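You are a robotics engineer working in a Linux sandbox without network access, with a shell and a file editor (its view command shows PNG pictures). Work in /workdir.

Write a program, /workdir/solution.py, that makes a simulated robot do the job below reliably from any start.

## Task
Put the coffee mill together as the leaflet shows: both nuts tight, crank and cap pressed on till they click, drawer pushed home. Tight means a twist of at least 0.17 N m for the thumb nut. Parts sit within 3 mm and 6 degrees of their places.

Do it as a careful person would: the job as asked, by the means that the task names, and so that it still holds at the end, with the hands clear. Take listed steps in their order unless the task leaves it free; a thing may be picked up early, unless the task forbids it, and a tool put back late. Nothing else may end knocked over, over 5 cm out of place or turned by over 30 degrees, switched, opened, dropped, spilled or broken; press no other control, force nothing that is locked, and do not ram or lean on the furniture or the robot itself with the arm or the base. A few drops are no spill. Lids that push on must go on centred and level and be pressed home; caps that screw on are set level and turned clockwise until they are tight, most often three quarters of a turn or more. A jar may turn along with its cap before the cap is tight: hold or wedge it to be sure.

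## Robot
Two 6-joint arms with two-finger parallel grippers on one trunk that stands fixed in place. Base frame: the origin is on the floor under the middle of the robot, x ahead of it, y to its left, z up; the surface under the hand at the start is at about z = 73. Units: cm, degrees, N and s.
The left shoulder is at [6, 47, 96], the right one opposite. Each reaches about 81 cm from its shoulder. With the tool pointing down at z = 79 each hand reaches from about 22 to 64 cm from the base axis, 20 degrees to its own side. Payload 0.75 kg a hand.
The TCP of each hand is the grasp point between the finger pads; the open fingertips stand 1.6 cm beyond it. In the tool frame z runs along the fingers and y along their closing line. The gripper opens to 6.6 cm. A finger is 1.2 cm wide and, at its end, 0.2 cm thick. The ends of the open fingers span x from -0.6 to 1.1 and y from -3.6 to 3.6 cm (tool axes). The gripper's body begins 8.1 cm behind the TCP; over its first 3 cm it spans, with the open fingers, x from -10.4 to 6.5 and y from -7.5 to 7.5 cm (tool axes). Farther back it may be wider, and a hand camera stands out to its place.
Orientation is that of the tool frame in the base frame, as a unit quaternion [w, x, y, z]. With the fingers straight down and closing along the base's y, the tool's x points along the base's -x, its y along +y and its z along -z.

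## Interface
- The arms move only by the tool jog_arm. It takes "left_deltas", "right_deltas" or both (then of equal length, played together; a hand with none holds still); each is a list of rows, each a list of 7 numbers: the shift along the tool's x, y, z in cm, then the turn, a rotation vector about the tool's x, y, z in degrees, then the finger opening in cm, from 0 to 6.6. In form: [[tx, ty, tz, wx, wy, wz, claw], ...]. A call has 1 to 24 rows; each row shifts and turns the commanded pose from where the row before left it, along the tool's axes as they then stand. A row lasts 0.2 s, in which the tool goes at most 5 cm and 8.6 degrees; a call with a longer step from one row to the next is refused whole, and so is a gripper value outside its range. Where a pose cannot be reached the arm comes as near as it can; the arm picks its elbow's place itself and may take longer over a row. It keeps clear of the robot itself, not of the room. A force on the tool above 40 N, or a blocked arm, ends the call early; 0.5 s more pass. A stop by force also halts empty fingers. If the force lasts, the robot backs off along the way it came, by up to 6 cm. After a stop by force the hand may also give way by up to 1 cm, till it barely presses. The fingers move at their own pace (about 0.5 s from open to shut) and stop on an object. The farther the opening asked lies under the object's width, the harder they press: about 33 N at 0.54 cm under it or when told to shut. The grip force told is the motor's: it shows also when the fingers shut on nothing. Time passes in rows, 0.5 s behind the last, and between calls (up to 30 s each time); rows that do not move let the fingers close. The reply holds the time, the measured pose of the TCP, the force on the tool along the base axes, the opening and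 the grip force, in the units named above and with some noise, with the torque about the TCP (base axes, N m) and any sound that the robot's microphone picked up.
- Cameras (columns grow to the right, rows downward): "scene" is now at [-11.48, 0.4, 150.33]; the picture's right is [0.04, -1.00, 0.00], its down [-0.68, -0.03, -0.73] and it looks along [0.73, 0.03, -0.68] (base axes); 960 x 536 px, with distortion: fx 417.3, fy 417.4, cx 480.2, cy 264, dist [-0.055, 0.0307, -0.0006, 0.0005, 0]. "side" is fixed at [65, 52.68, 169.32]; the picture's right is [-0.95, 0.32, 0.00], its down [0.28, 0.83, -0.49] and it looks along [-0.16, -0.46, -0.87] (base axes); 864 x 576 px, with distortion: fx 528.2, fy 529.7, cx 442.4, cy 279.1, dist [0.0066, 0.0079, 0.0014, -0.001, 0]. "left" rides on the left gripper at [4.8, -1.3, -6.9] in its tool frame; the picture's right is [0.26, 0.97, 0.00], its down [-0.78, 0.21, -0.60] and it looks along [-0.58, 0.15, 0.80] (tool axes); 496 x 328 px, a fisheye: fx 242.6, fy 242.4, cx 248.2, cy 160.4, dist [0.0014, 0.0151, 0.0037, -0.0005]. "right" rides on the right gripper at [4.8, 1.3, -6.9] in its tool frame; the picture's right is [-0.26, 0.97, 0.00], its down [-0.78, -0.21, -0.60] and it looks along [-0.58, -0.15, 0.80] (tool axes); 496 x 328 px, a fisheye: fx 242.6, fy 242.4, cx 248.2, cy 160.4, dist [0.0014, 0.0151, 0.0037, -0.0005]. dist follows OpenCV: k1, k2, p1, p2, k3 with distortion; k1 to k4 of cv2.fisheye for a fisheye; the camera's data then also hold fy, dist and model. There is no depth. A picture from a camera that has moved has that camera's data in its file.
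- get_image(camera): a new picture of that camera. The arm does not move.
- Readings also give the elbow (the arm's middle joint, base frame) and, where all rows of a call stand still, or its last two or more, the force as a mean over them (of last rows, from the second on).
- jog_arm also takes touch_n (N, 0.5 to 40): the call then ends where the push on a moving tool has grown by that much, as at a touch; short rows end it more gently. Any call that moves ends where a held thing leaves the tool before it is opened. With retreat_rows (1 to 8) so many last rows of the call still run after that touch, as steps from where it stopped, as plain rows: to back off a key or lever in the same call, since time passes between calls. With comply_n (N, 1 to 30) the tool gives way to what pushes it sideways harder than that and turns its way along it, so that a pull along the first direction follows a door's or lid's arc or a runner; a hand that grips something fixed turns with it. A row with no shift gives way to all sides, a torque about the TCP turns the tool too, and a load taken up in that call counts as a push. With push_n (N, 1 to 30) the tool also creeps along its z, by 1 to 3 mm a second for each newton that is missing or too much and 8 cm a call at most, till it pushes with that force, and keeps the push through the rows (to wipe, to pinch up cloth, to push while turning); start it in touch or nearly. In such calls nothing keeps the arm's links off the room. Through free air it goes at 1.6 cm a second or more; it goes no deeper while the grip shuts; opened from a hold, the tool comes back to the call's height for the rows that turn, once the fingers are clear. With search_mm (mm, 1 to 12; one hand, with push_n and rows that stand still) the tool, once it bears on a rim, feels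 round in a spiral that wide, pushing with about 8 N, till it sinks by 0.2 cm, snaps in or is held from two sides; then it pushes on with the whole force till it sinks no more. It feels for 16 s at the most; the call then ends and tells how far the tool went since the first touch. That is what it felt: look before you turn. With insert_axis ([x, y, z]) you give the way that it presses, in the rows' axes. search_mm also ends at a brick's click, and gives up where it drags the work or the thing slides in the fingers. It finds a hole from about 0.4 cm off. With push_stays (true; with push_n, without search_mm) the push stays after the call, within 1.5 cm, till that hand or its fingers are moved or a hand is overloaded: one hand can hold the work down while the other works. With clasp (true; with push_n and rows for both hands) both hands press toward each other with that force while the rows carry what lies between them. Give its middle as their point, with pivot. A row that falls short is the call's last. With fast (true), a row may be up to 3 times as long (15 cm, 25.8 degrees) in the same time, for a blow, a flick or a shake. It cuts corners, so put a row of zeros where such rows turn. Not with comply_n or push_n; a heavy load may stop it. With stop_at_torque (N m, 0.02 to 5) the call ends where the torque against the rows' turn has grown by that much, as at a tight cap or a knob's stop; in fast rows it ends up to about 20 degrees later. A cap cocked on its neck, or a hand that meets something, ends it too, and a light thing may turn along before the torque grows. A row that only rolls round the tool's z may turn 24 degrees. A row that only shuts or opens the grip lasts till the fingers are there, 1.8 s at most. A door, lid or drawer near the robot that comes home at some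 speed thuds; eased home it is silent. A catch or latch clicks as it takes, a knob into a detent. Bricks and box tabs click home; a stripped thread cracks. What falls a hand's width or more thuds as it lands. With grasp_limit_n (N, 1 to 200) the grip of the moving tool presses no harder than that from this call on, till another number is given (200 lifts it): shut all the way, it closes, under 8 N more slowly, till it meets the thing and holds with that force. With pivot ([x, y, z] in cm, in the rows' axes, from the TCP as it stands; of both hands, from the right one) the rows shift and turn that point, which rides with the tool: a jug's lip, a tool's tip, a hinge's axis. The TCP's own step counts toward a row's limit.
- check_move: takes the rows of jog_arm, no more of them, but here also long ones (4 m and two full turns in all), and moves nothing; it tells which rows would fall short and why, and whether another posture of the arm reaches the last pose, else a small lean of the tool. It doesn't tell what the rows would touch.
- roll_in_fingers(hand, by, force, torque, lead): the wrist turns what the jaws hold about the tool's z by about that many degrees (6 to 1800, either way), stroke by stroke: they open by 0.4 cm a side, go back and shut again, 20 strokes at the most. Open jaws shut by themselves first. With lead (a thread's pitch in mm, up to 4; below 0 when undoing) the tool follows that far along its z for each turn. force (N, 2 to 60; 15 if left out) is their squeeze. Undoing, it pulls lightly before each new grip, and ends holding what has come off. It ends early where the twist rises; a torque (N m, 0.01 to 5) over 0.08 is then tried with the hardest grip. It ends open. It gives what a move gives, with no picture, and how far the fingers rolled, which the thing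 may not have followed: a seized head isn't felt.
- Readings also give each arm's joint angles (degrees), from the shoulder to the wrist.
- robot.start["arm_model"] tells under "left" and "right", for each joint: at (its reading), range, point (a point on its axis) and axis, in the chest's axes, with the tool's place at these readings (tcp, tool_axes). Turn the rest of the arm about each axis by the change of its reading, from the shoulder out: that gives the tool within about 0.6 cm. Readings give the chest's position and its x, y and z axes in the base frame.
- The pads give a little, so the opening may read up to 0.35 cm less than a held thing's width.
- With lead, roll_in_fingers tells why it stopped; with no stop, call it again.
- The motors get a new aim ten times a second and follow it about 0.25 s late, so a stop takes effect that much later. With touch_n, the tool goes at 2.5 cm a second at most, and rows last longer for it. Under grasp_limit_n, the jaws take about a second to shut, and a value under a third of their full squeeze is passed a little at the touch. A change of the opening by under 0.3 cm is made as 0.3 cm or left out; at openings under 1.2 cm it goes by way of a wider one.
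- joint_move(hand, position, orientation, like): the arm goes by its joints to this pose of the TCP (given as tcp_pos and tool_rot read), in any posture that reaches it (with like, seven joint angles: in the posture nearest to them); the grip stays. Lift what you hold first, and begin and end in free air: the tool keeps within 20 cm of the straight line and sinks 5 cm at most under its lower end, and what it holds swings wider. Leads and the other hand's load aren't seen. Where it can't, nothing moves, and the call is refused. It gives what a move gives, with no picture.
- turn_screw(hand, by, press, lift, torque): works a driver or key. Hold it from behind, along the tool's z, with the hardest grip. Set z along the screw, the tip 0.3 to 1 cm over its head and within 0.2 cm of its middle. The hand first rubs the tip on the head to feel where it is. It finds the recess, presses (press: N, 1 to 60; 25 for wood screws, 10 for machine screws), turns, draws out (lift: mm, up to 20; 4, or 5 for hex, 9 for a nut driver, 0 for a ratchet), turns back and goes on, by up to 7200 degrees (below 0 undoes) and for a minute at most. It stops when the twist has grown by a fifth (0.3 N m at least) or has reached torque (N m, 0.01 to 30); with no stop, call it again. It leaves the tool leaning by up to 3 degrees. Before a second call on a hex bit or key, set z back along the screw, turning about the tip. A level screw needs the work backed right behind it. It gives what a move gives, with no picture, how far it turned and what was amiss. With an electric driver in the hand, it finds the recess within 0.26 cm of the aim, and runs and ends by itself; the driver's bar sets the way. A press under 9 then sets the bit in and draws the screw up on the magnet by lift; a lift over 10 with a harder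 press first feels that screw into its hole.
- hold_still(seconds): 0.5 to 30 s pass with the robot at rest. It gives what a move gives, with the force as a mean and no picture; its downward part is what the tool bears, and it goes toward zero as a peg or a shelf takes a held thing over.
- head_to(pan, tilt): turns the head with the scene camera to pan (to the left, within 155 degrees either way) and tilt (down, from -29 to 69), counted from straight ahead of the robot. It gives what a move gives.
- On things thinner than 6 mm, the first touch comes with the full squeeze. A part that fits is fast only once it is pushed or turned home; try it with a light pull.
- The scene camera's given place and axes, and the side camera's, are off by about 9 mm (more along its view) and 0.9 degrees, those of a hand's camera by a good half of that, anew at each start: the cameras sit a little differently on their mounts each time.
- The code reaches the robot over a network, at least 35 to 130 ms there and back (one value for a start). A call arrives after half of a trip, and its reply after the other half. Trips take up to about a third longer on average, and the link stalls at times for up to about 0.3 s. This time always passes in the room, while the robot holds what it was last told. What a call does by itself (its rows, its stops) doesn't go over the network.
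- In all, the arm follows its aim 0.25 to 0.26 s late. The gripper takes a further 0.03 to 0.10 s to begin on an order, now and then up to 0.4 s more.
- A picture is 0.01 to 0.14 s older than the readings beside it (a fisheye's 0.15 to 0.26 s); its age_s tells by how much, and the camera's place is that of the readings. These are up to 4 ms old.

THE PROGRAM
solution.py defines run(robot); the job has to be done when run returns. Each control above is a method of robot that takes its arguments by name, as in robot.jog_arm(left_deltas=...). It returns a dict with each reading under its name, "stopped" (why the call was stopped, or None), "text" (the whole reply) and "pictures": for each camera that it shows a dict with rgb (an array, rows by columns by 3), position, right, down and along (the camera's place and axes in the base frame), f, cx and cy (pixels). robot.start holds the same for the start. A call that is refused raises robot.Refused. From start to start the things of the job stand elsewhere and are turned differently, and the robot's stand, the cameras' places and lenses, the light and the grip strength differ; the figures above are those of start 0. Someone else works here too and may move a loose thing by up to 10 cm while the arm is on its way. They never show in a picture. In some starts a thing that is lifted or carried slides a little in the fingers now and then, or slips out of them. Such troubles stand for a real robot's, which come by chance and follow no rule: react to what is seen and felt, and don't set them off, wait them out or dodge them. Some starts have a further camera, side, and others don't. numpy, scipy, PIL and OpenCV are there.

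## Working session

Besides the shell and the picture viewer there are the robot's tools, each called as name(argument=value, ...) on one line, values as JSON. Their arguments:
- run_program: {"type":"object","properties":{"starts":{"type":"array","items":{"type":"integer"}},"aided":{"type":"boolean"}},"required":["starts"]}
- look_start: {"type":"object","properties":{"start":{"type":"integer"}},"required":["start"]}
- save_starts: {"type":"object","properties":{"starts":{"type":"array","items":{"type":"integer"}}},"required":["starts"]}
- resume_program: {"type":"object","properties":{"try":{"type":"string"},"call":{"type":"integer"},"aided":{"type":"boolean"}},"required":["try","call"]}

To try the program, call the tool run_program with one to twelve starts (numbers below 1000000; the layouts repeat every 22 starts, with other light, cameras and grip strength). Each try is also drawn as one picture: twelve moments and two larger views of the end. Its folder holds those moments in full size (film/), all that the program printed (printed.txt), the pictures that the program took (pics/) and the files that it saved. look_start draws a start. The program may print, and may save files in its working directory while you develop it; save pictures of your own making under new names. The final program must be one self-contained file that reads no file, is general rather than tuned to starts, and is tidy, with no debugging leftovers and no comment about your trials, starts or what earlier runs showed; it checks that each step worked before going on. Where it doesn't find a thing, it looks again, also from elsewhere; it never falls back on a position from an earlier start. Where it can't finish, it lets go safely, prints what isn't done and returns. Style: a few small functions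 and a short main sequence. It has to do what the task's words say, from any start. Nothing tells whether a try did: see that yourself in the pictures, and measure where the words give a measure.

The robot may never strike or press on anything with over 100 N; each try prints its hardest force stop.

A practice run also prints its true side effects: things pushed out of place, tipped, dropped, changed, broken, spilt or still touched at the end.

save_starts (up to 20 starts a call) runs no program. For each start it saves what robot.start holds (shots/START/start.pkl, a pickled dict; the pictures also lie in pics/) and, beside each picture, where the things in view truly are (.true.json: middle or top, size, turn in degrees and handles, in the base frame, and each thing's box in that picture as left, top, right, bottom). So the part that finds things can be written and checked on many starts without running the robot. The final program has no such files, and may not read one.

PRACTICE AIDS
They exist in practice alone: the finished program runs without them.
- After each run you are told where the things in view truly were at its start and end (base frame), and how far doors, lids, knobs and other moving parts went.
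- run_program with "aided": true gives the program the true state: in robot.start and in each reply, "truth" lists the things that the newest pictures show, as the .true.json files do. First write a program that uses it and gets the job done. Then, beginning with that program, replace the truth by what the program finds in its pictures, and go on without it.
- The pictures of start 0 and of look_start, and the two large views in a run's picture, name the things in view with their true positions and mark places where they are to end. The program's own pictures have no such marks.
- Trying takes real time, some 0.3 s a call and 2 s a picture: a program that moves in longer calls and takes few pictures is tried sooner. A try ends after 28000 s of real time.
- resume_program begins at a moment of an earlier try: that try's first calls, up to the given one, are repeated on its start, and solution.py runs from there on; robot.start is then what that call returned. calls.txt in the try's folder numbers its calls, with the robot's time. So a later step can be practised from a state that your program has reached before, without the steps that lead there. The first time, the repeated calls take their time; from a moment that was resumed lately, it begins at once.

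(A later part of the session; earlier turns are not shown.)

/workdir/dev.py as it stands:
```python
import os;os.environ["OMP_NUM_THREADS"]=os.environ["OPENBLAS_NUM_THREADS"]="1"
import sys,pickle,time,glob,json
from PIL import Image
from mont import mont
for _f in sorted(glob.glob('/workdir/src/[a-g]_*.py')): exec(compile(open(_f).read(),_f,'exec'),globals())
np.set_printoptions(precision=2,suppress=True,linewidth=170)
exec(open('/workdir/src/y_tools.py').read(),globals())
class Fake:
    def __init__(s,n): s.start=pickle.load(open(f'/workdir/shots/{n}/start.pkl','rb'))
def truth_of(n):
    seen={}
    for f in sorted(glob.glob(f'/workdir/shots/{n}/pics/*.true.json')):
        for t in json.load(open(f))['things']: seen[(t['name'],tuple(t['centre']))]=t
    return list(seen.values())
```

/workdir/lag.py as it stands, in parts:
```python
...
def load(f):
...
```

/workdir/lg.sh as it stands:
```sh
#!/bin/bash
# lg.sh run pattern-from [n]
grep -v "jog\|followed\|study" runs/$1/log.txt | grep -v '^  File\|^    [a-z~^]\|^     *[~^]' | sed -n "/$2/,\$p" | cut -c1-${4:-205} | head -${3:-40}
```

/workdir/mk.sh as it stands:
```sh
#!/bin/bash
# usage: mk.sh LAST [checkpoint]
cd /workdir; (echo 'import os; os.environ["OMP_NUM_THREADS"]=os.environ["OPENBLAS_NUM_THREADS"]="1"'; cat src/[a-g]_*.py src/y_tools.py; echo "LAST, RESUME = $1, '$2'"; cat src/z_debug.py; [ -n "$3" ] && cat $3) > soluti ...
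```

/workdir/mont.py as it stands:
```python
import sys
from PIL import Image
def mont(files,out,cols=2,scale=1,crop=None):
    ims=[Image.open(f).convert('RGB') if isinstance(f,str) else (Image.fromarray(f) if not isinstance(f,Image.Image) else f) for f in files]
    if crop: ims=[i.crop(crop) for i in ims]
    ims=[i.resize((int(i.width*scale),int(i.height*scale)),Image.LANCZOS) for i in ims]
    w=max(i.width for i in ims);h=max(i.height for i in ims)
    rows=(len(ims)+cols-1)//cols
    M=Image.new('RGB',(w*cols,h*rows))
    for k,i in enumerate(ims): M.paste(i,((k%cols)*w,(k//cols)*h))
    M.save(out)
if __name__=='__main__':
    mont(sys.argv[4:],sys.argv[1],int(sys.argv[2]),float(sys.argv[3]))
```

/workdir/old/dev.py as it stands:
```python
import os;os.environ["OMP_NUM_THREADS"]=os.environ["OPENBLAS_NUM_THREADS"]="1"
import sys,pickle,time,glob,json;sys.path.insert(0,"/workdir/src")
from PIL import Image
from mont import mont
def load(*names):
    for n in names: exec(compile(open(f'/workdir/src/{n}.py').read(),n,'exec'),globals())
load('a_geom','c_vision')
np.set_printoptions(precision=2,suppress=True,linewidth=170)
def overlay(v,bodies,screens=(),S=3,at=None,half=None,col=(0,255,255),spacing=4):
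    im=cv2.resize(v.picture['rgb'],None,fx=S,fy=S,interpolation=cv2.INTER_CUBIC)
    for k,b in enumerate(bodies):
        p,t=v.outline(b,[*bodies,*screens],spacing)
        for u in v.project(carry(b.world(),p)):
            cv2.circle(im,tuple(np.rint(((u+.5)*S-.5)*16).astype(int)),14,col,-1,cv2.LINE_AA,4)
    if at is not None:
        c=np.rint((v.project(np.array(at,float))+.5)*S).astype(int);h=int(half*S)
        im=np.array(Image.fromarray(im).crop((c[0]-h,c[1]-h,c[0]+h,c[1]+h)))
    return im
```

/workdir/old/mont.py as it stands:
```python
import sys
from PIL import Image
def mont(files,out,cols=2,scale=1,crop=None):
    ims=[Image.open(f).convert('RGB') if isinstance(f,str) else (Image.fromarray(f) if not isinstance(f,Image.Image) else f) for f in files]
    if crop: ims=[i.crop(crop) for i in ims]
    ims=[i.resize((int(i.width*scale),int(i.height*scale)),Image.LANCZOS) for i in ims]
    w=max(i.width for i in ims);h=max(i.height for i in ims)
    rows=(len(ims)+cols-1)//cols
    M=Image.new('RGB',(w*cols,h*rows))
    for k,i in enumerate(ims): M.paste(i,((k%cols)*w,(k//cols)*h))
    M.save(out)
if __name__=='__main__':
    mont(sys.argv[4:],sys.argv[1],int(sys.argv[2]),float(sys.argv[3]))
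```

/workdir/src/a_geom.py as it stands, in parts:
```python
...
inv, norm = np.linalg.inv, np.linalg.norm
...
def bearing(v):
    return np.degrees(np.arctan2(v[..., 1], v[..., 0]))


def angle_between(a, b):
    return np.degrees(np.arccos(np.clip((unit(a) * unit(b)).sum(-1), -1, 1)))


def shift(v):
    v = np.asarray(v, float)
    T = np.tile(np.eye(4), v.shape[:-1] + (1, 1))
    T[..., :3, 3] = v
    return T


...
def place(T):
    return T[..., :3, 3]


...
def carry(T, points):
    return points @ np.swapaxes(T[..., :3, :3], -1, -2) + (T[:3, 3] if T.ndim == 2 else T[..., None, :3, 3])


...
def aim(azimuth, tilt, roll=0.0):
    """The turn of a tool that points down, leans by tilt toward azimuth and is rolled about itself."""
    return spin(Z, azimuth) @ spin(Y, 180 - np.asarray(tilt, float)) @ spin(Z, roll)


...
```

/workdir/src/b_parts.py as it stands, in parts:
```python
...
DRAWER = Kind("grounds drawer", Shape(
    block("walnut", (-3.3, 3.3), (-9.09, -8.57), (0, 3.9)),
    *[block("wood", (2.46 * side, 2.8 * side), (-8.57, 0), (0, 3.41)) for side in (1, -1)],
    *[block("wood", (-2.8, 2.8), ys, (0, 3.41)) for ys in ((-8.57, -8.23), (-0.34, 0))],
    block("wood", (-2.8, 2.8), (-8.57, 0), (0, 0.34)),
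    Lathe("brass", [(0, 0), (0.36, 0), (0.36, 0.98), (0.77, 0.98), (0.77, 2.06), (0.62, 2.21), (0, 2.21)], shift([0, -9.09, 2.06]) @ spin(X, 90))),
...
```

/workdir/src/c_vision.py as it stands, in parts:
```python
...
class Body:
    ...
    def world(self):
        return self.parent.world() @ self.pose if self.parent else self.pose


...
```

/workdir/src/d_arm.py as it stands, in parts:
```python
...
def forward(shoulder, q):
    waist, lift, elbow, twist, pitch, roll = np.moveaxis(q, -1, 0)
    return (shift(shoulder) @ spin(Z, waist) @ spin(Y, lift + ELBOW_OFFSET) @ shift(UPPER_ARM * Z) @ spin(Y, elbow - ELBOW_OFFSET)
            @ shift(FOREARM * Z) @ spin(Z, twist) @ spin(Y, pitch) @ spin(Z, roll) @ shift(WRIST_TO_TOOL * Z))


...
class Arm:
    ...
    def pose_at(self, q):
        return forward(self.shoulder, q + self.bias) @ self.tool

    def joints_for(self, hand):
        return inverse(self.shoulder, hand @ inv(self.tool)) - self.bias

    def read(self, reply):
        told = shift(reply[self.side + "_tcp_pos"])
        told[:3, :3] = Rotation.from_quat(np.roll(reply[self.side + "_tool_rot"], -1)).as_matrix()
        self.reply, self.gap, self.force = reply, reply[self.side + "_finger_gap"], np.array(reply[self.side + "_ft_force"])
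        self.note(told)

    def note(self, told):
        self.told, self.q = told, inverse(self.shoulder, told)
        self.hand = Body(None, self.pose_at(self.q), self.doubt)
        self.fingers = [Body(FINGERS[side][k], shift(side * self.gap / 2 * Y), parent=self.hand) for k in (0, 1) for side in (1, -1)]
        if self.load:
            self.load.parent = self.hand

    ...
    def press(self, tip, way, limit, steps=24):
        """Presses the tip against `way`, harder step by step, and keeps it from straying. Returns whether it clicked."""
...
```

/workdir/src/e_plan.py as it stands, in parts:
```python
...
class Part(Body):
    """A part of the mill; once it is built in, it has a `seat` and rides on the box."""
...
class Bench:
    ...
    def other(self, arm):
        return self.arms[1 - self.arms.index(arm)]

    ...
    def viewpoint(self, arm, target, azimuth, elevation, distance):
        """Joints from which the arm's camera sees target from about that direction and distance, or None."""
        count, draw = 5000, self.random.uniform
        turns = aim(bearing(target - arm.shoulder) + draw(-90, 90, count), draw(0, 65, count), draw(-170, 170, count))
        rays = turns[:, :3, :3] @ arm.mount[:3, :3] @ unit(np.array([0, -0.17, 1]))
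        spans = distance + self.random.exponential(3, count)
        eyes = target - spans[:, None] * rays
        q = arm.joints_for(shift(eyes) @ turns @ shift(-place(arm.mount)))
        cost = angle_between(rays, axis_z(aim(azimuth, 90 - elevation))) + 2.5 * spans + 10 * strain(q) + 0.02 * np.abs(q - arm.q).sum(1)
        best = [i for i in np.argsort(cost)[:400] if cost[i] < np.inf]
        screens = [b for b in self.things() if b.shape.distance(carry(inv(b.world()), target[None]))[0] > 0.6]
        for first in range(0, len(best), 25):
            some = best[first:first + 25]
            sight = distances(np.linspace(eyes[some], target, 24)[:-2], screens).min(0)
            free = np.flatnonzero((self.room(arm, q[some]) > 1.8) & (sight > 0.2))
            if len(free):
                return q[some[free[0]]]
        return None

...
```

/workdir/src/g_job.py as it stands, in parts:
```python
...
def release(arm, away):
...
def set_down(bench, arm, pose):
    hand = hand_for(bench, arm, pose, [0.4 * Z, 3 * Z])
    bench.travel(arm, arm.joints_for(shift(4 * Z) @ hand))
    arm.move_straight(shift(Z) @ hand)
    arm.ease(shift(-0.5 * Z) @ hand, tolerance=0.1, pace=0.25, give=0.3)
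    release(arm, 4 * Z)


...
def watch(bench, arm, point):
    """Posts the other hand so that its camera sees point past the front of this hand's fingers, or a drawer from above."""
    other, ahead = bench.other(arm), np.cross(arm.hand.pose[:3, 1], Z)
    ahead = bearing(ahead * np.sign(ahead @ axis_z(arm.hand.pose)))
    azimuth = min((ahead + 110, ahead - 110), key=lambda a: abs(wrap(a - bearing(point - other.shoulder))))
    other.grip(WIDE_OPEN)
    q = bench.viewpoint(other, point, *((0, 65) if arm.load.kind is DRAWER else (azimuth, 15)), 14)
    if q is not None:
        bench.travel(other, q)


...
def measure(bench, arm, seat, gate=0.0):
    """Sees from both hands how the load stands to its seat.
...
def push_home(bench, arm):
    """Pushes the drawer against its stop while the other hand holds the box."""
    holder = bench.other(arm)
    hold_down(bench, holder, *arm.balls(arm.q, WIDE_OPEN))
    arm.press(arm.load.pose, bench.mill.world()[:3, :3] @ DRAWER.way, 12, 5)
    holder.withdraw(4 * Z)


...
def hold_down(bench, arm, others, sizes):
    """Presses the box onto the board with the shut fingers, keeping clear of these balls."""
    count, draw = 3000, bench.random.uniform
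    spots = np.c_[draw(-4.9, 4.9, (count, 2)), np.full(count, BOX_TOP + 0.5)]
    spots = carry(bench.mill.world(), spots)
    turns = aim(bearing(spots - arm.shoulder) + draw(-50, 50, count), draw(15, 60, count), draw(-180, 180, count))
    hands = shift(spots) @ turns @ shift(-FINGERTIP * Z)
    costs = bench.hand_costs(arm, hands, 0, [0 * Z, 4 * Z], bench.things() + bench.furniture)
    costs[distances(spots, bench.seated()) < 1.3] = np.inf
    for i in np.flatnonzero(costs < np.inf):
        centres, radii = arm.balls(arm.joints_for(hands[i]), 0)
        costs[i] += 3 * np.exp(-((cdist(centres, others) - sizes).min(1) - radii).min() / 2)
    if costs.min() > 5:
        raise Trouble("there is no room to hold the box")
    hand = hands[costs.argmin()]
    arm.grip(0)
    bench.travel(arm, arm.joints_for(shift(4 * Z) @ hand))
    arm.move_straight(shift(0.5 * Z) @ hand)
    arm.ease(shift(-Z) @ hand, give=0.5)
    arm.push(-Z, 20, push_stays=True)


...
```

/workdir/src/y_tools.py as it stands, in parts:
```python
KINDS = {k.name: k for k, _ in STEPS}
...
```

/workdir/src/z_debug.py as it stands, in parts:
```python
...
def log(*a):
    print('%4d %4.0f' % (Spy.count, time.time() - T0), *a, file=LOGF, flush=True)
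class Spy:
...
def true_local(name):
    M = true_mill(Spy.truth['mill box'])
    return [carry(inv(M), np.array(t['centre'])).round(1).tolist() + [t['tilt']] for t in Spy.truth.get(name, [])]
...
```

View /tmp/m.jpg

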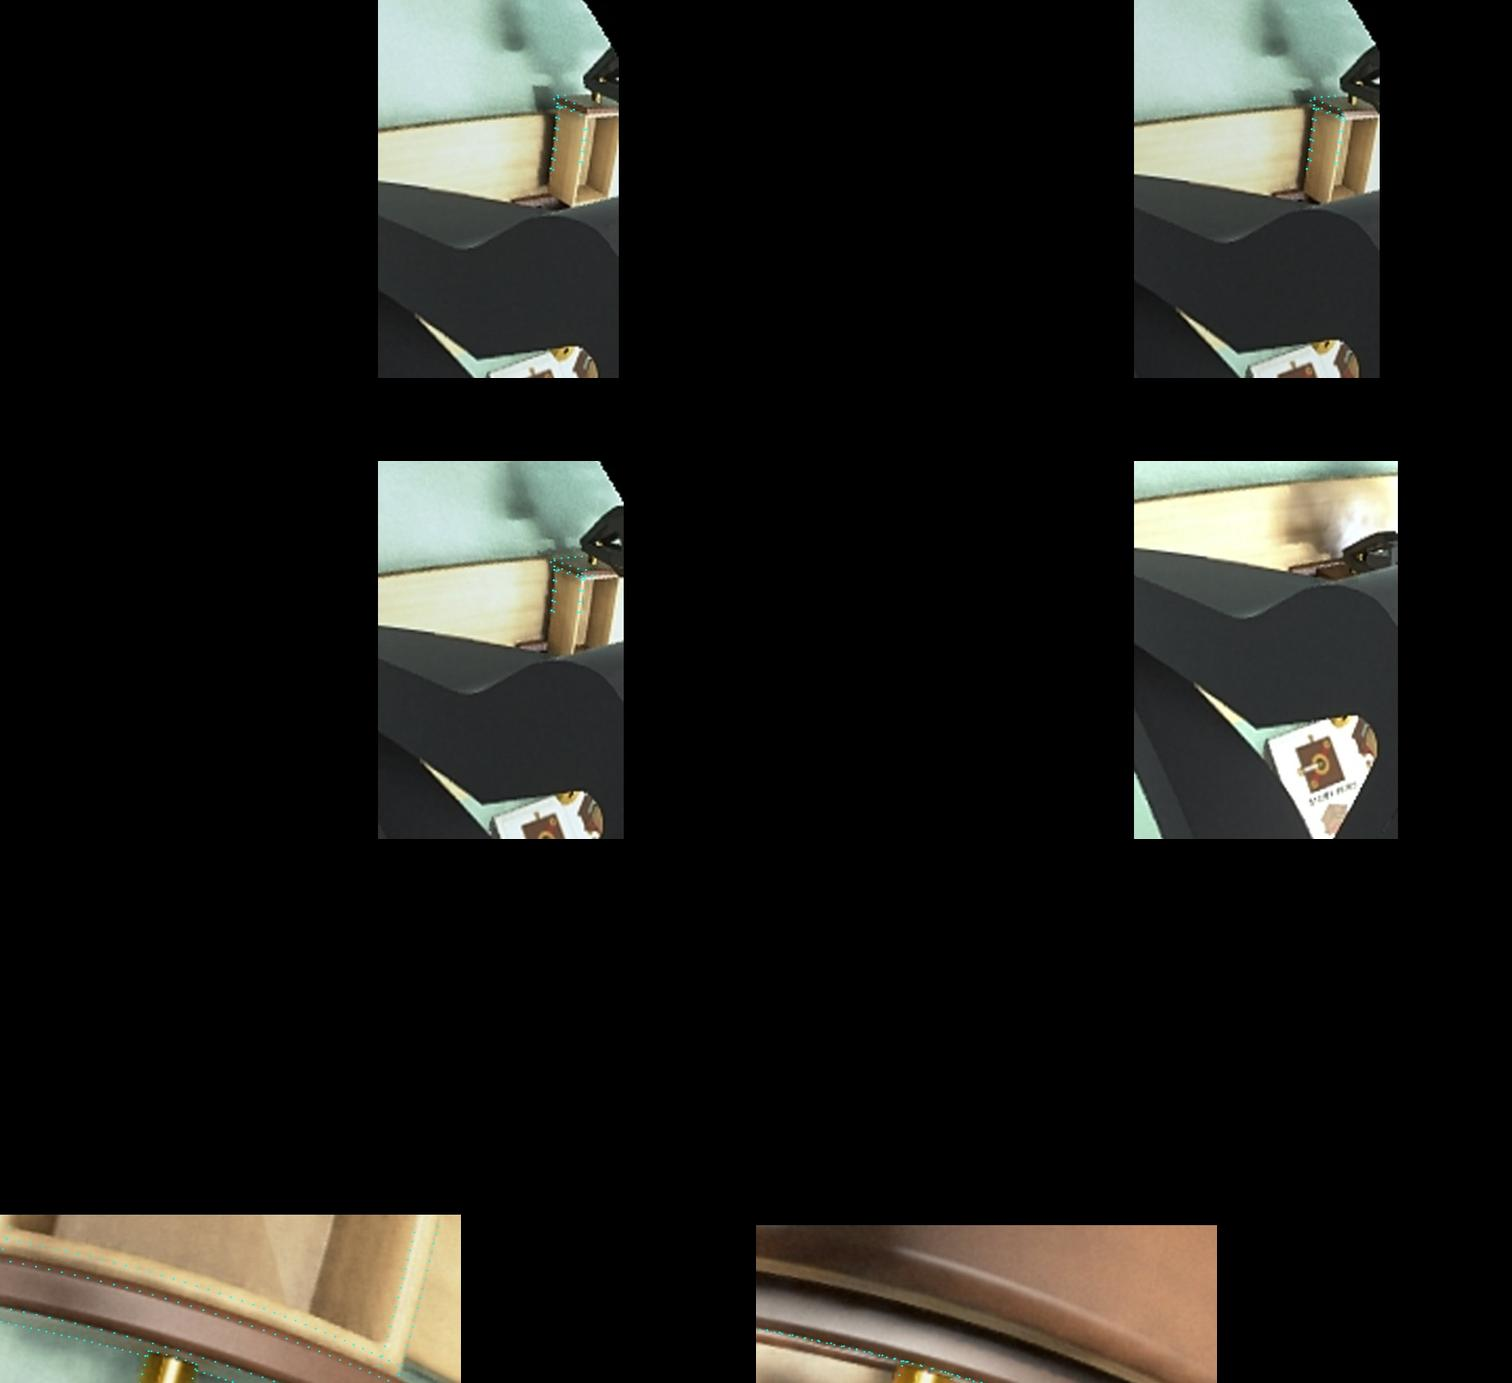

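```bash
cd /workdir; ls runs/030_start2/pics/*.png | tr '\n' ' '; python3 mont.py /tmp/m.jpg 3 1.0 $(ls runs/030_start2/pics/*left.png | tail -12)
```

```text
runs/030_start2/pics/737_left.png runs/030_start2/pics/739_left.png runs/030_start2/pics/743_left.png runs/030_start2/pics/746_left.png runs/030_start2/pics/753_left.png runs/030_start2/pics/759_left.png runs/030_start2/pics/760_right.png runs/030_start2/pics/766_left.png runs/030_start2/pics/767_right.png runs/030_start2/pics/774_left.png runs/030_start2/pics/775_right.png runs/030_start2/pics/776_left.png runs/030_start2/pics/777_right.png runs/030_start2/pics/788_left.png runs/030_start2/pics/789_right.png runs/030_start2/pics/799_left.png runs/030_start2/pics/800_right.png runs/030_start2/pics/805_left.png runs/030_start2/pics/806_right.png runs/030_start2/pics/816_left.png runs/030_start2/pics/817_right.png 
```

View /tmp/m.jpg

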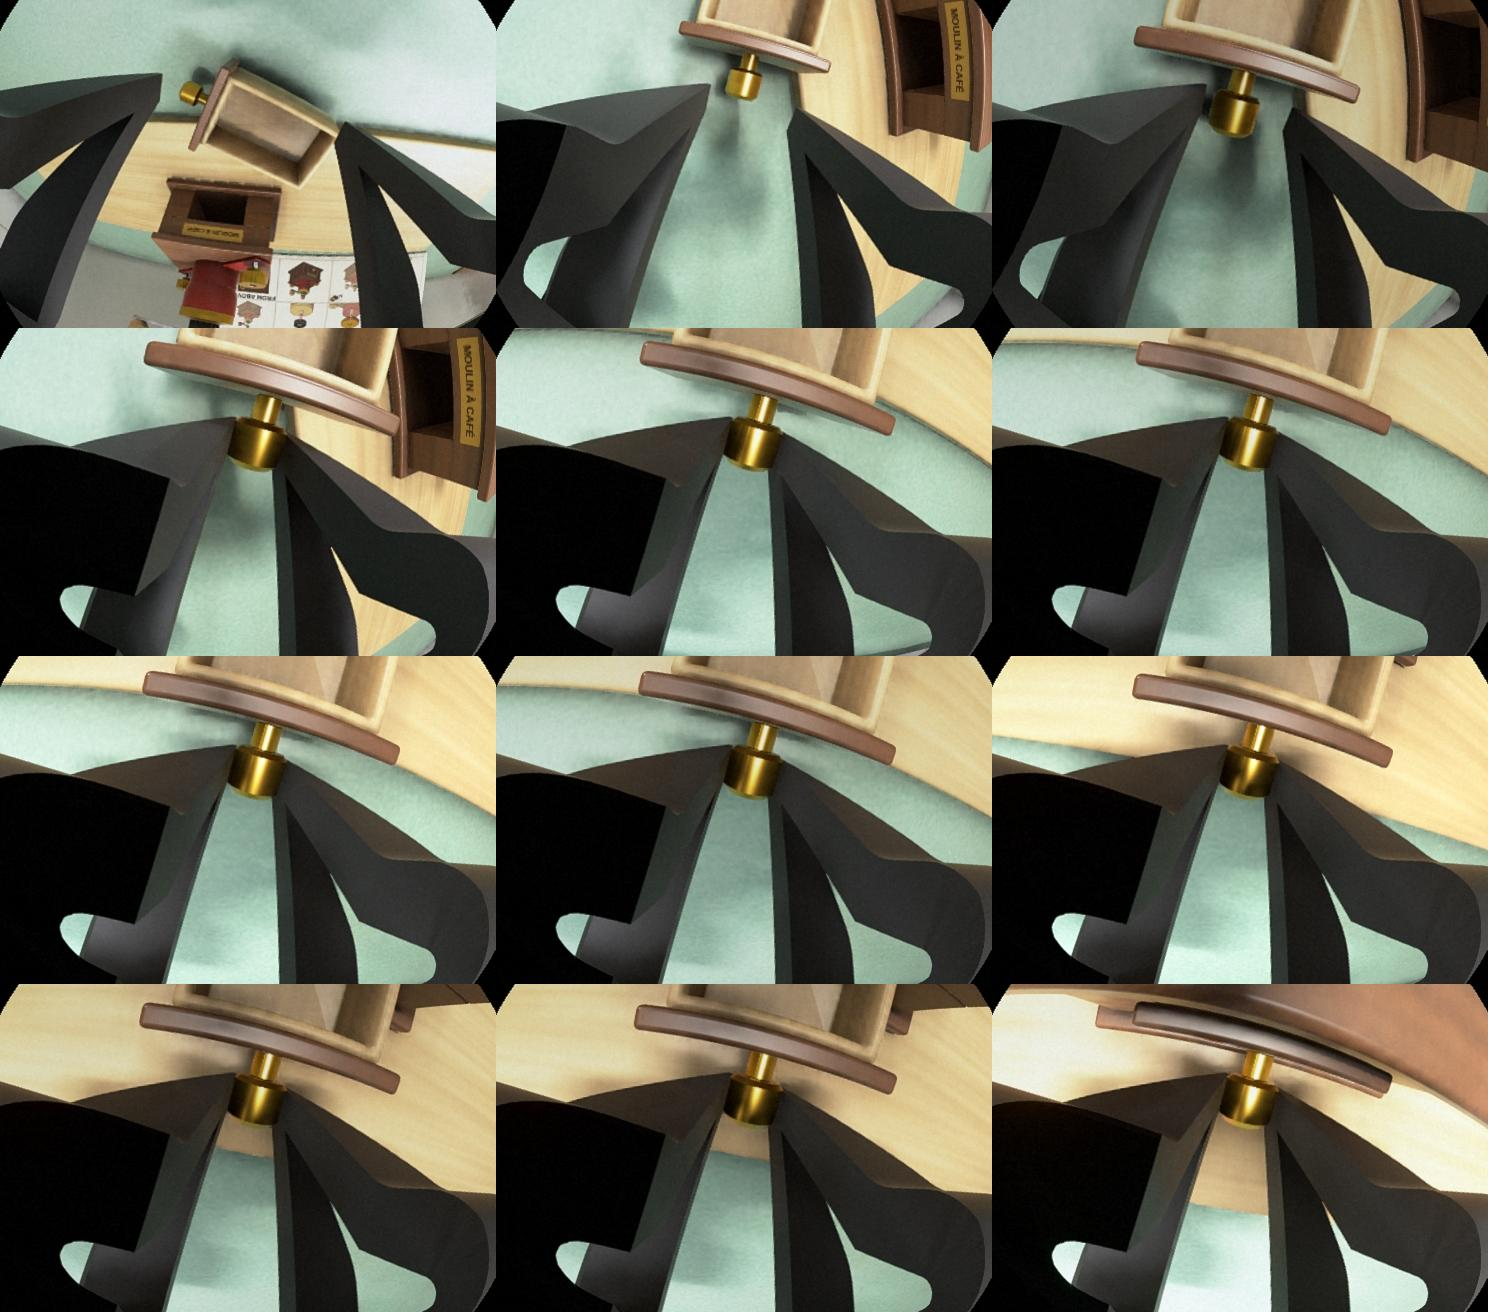

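```bash
cd /workdir; python3 - <<'E'
import json
d=json.load(open('shots/2/pics/000_scene.true.json'))
print(d.keys())
for k,v in d.items():
    if k!='things': print(k,v)
for t in d['things']: print(t)
E
ls start0/pics
```

```text
dict_keys(['time_s', 'things'])
time_s 0.0
{'name': 'burr spindle', 'centre': [66.4, 23.8, 79.5], 'size': [2.6, 2.6, 10.0], 'yaw': 142.0, 'tilt': 0, 'foot_top_z': [74.5, 84.5], 'box': [418, 206, 429, 237]}
{'name': 'burr ring', 'centre': [52.8, 24.7, 75.3], 'size': [4.1, 4.1, 1.6], 'yaw': 73.0, 'tilt': 0, 'foot_top_z': [74.5, 76.1], 'box': [397, 263, 417, 281]}
{'name': 'bean hopper', 'centre': [54.5, -14.5, 77.2], 'size': [14.6, 5.7, 5.4], 'yaw': 0.0, 'tilt': 0, 'foot_top_z': [74.5, 79.9], 'box': [572, 257, 601, 310]}
{'name': 'hopper lid', 'centre': [67.0, -23.7, 75.4], 'size': [5.6, 5.6, 1.7], 'yaw': 80.0, 'tilt': 0, 'foot_top_z': [74.5, 76.2], 'box': [608, 235, 634, 253]}
{'name': 'setting collar', 'centre': [42.4, -12.7, 75.1], 'size': [3.1, 3.1, 1.2], 'yaw': -35.0, 'tilt': 0, 'foot_top_z': [74.5, 75.7], 'box': [569, 318, 586, 334]}
{'name': 'grounds drawer', 'centre': [39.8, 4.0, 76.1], 'size': [6.6, 11.3, 3.9], 'yaw': -26.0, 'tilt': 15, 'foot_top_z': [72.7, 79.4], 'box': [463, 300, 520, 351]}
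{'name': 'thumb nut', 'centre': [53.2, -27.4, 75.3], 'size': [2.4, 2.4, 1.6], 'yaw': -16.0, 'tilt': 0, 'foot_top_z': [74.5, 76.1], 'box': [638, 284, 651, 295]}
{'name': 'thumb nut', 'centre': [62.3, -29.7, 75.3], 'size': [2.4, 2.4, 1.6], 'yaw': -167.0, 'tilt': 0, 'foot_top_z': [74.5, 76.1], 'box': [643, 255, 655, 266]}
{'name': 'mill crank', 'centre': [55.3, 38.6, 74.6], 'size': [9.4, 2.4, 3.3], 'yaw': -14.0, 'tilt': 0, 'foot_top_z': [73.0, 76.3], 'box': [338, 244, 364, 281]}
{'name': 'spindle cap', 'centre': [49.6, -9.0, 75.4], 'size': [1.8, 1.8, 1.8], 'yaw': -130.0, 'tilt': 0, 'foot_top_z': [74.5, 76.3], 'box': [554, 291, 563, 301]}
{'name': 'mill box', 'centre': [55.5, 0.5, 79.1], 'size': [12.8, 12.8, 9.3], 'yaw': -90.0, 'tilt': 0, 'foot_top_z': [74.5, 83.8], 'box': [484, 230, 546, 298]}
{'name': 'coffee mill board', 'centre': [54.5, 0.5, 73.7], 'size': [70.0, 26.0, 1.5], 'yaw': -90.0, 'tilt': 0, 'foot_top_z': [73.0, 74.5], 'box': [346, 228, 687, 344]}
000_left.json
000_left.png
000_right.json
000_right.png
000_scene.json
000_scene.png
000_side.json
000_side.png
```

View /workdir/start0/pics/000_scene.png

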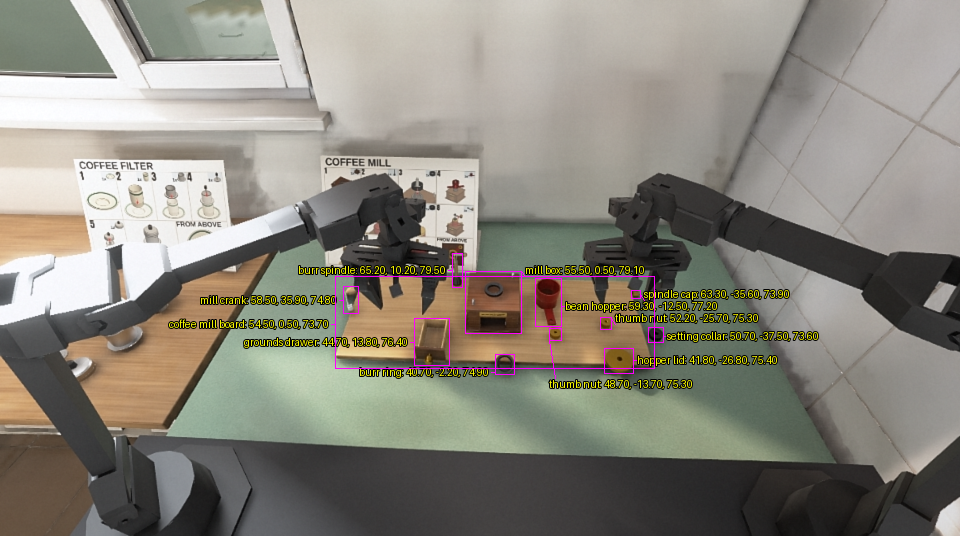

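```bash
cd /workdir; python3 - <<'E'
import re
p='src/e_plan.py';s=open(p).read()
s=s.replace("best = [i for i in np.argsort(cost)[:400] if cost[i] < np.inf]","best = [i for i in np.argsort(cost)[:1500] if cost[i] < np.inf]")
open(p,'w').write(s)
p='src/g_job.py';s=open(p).read()
s=s.replace("""        costs[i] += 3 * np.exp(-((cdist(centres, others) - sizes).min(1) - radii).min() / 2)""","""        costs[i] += 3 * np.exp(1 - ((cdist(centres, others) - sizes).min(1) - radii).min() / 2)""")
s=s.replace("    release(arm, 4 * Z)\n    part.pose, part.parent = seat","    release(arm, 4 * bench.mill.world()[:3, :3] @ part.kind.way)\n    part.pose, part.parent = seat")
open(p,'w').write(s)
E
cat > t_h.py <<'E'
from dev import *
D=pickle.load(open('runs/028_start2/ck_9.pkl','rb'));s=D['bench']
r=Fake(2);b=Bench(r);b.mill.pose=s['mill'];b.board.pose=s['board']
for a,d in zip(b.arms,s['arms']): a.__dict__.update(d)
for k,T,seated in s['parts']:
    p=Part(KINDS[k],T)
    if seated: p.parent=b.mill;p.seat=T;b.parts.append(p)
L,R=b.arms
import re
qs=[np.array(re.search(r'q \[(.*?)\]',l).group(1).split(),float) for l in open('runs/030_start2/log.txt') if 'followed left' in l]
print(qs[-3:])
L.note(forward(L.shoulder,qs[-1]));L.gap=1.5
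R.note(forward(R.shoulder,R.joints_for(shift([33, 0.85 * R.shoulder[1], 104]) @ aim(0, 0))))
pt=carry(b.mill.world(),np.array([-5.6,0,.95]))
for az,el,d in ((0,65,14),(45,45,14),(80,25,14),(60,40,16),(90,40,16)):
    t=time.time();q=b.viewpoint(R,pt,az,el,d)
    if q is None: print(az,el,None);continue
    e=place(R.pose_at(q)@R.mount)-pt;print(az,el,q,bearing(-e),90-angle_between(e,Z),norm(e),time.time()-t)
E
python3 t_h.py
```

```text
[array([-63.,  30.,  79.,  19.,  54., 112.]), array([-63.,  47.,  72.,  19.,  54., 112.]), array([-62.,  48.,  70.,  18.,  54., 114.])]
0 65 [34.3  42.97 89.46 82.94 39.88 14.57] 56.927824180241124 52.85232909926088 18.19836157042655 0.3341188430786133
45 45 [35.63 44.53 80.23 55.57 43.75  2.34] 51.36601028272292 47.74876114997548 17.745631956381654 0.04678821563720703
80 25 [  30.68   42.23   86.01   52.37   41.6  -100.3 ] 82.11624504255299 22.396741780748144 20.759588128288758 0.042908668518066406
60 40 [ 32.62  45.88  82.6   64.62  47.43 -23.21] 58.71177226275323 38.04595415052468 18.038143339227382 0.016103744506835938
90 40 [ 38.    37.28 106.67 144.26  28.45  70.68] 84.52327708997177 37.87911526184264 20.29956968473195 0.06514644622802734
```

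```bash
cd /workdir; python3 - <<'E'
p='src/g_job.py';s=open(p).read()
s=s.replace("*((0, 65) if arm.load.kind is DRAWER else (azimuth, 15)), 14)","*((-55 * np.sign(other.shoulder[1]), 45) if arm.load.kind is DRAWER else (azimuth, 15)), 14)")
s=s.replace("    arm.press(arm.load.pose, bench.mill.world()[:3, :3] @ DRAWER.way, 12, 5)\n","    log('before', true_local(DRAWER.name), Spy.truth[DRAWER.name][0], Spy.truth['mill box'][0]); arm.press(arm.load.pose, bench.mill.world()[:3, :3] @ DRAWER.way, 30, 14); measure(bench, arm, DRAWER.seats[0]); log('after', Spy.truth[DRAWER.name][0], Spy.truth['mill box'][0])\n")
open(p,'w').write(s)
E
./mk.sh 10 /workdir/runs/028_start2/ck_9.pkl
```

```text
1476 solution.py
```

resume_program(try="028_start2", call=678, aided=true)

```text
start 2: the program ran to its end; ended at 1027 s after 124 calls; force stops 0; side effects: mill drawer is still touched; picture: runs/031_start2/film.png
truly, at the start (base frame, cm): burr spindle middle [66.4, 23.8, 79.5], turned 142.0 degrees; burr ring middle [52.8, 24.7, 75.3], turned 73.0 degrees; bean hopper middle [54.5, -14.5, 77.2], turned 0.0 degrees; hopper lid middle [67.0, -23.7, 75.4], turned 80.0 degrees; setting collar middle [42.4, -12.7, 75.1], turned -35.0 degrees; grounds drawer middle [39.8, 4.0, 76.1], turned -26.0 degrees; thumb nut middle [53.2, -27.4, 75.3], turned -16.0 degrees; thumb nut middle [62.3, -29.7, 75.3], turned -167.0 degrees; mill crank middle [55.3, 38.6, 74.6], turned -14.0 degrees; spindle cap middle [49.6, -9.0, 75.4], turned -130.0 degrees; mill box middle [55.5, 0.5, 79.1], turned -90.0 degrees; coffee mill board middle [54.5, 0.5, 73.7], turned -90.0 degrees
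truly, at the end (base frame, cm): bean hopper middle [55.7, 0.3, 84.8], turned -47.0 degrees; hopper lid middle [55.7, 0.3, 87.7], turned 97.0 degrees; setting collar middle [55.7, 0.2, 89.2], turned 1.0 degrees; grounds drawer middle [52.8, 0.4, 77.5], turned -93.0 degrees; thumb nut middle [59.9, -4.1, 83.9], turned -171.0 degrees; mill crank middle [55.8, -3.6, 91.4], turned -88.0 degrees; spindle cap middle [55.7, 0.1, 92.1], turned -71.0 degrees; coffee mill board middle [54.5, 0.5, 73.7], turned -90.0 degrees; mill box middle [55.7, 0.4, 79.1], turned -92.0 degrees; coffee mill leaflet middle [81.7, 18.9, 86.3], turned -87.0 degrees
ile "solution.py", line 1252, in hold_down
    raise Trouble("there is no room to hold the box")
<run_path>.Trouble: there is no room to hold the box
```

```bash
cd /workdir; ./lg.sh 031_start2 "CHECKPOINT 9 " 80 230; python3 mont.py /tmp/m.jpg 2 0.7 $(ls runs/031_start2/o_*_measure.jpg | head -8)
```

```text
 678    0 CHECKPOINT 9 call 678
 684    7   locate grounds drawer sup 0.58 [42.55  9.64 75.18] tilt 15.2@-179 yaw -25.4 err [ 0.12  0.13 -0.1 ] true tilt 15 [array([0.01, 0.05, 0.03, 0.02, 0.03, 0.03]), array([-0.01, -0.05, -0.03, -0.04, -0.  , -0.07])]
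 684    7 > pick left grounds drawer tilt 28 az 38 ^ depth 0.90
 694   12   eased True 4 [-0.15  0.17 -1.03] left [-0.09  0.05 -0.06  0.08 -0.21 -0.17]
 697   15 > insert 
 700   18 > pass_gate 8.57
 705   24   measure grounds drawer off [-10.25  -0.1   -0.04  -3.3    2.09  -0.09] sup 0.60 box 0.56 lean [0. 0.] mill [ 0.22 -0.23 -0.29] true [-12.9, 0.0, 3.3, 4] est [-12.85   0.12   3.14]
 711   27   eased True 6 [1.33 0.03 0.33] left [-0.01  0.04 -0.03 -0.13 -0.09  0.19]
 713   28   measure grounds drawer off [-8.98 -0.21  0.27 -0.4   0.04 -0.27] sup 0.60 box 0.58 lean [0. 0.] mill [ 0.24 -0.29 -0.33] true [-11.7, -0.2, 3.4, 1] est [-11.66  -0.09   3.25]
 726   40   eased True 13 [ 0.91  0.15 -0.39] left [-0.17 -0.07 -0.11  0.37  0.05 -0.87]
 728   42   measure grounds drawer off [-7.96 -0.11 -0.05 -1.11  0.08  1.04] sup 0.57 box 0.56 lean [0. 0.] mill [ 0.23 -0.3  -0.31] true [-10.7, -0.2, 3.1, 1] est [-10.64  -0.09   2.92]
 730   44   measure grounds drawer off [-7.95 -0.1  -0.05 -1.12 -0.02  1.11] sup 0.58 box 0.55 lean [0. 0.] mill [ 0.23 -0.3  -0.31] true [-10.7, -0.2, 3.0, 1] est [-10.63  -0.09   2.91]
 741   57   eased True 11 [3.   0.06 0.04] left [-0.16 -0.05  0.02  0.35  0.38 -0.58]
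 743   59   measure grounds drawer off [-4.95 -0.21  0.17 -0.23 -0.82  0.16] sup 0.52 box 0.54 lean [0. 0.] mill [ 0.26 -0.26  0.01] true [-7.7, -0.1, 3.0, 1] est [-7.66 -0.12  3.03]
 753   70   eased False 10 [ 3.    0.19 -0.17] left [ 0.62  0.07 -0.01 -0.06  0.05 -0.11]
 755   71   measure grounds drawer off [-2.71 -0.05  0.06  0.21 -0.84  0.67] sup 0.59 box 0.46 lean [0. 0.] mill [ 0.34 -0.3  -0.38] true [-5.3, -0.2, 3.0, 1] est [-5.41 -0.1   2.9 ]
 758   74   eased False 3 [ 3.    0.05 -0.06] left [ 2.7   0.07  0.19 -0.24 -0.28 -0.02]
 760   78   measure grounds drawer off [-2.23 -0.01  0.07 -1.12 -2.67  0.03] sup 0.52 box 0.49 lean [0. 0.] mill [ 0.32 -0.33 -0.09] true [-5.1, -0.1, 3.0, 2] est [-4.99  0.05  2.72]
 764   83   eased False 4 [ 2.53  0.01 -0.07] left [ 2.12  0.06  0.39 -0.15 -0.69  0.32]
 766   86   measure grounds drawer off [-1.82 -0.06  0.02 -1.21 -1.95 -0.14] sup 0.49 box 0.49 lean [0. 0.] mill [ 0.37 -0.39  0.35] true [-4.7, -0.2, 3.0, 1] est [-4.57  0.03  2.74]
 770   92   eased False 4 [ 2.12  0.06 -0.02] left [1.6  0.29 0.08 1.   0.71 1.05]
 772   94   measure grounds drawer off [-1.48 -0.04 -0.06 -2.05 -0.83  0.56] sup 0.59 box 0.50 lean [0. 0.] mill [ 0.4  -0.5   0.49] true [-4.2, -0.1, 3.0, 0] est [-4.19  0.    2.77]
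 776   98   eased False 4 [1.78 0.04 0.06] left [1.28 0.22 0.01 1.96 1.09 1.34]
 778  100   measure grounds drawer off [-1.1  -0.38  0.39 -3.12 -0.78  0.6 ] sup 0.39 box 0.44 lean [0. 0.] mill [ 0.47 -0.41  0.18] true [-3.8, -0.1, 3.0, 0] est [-3.81 -0.32  3.22]
 800  124   eased True 22 [ 1.4   0.38 -0.39] left [ 0.11 -0.22 -0.03  1.86  1.59  1.07]
 802  126   measure grounds drawer off [ 0.3   0.09  0.33 -1.19 -2.33 -0.64] sup 0.52 box 0.39 lean [0. 0.] mill [ 0.43 -0.34 -0.84] true [-2.9, -0.1, 3.0, 0] est [-2.45  0.2   3.  ]
 802  126 > hold_down 
 802  127 Traceback (most recent call last):
<run_path>.Trouble: there is no room to hold the box
```

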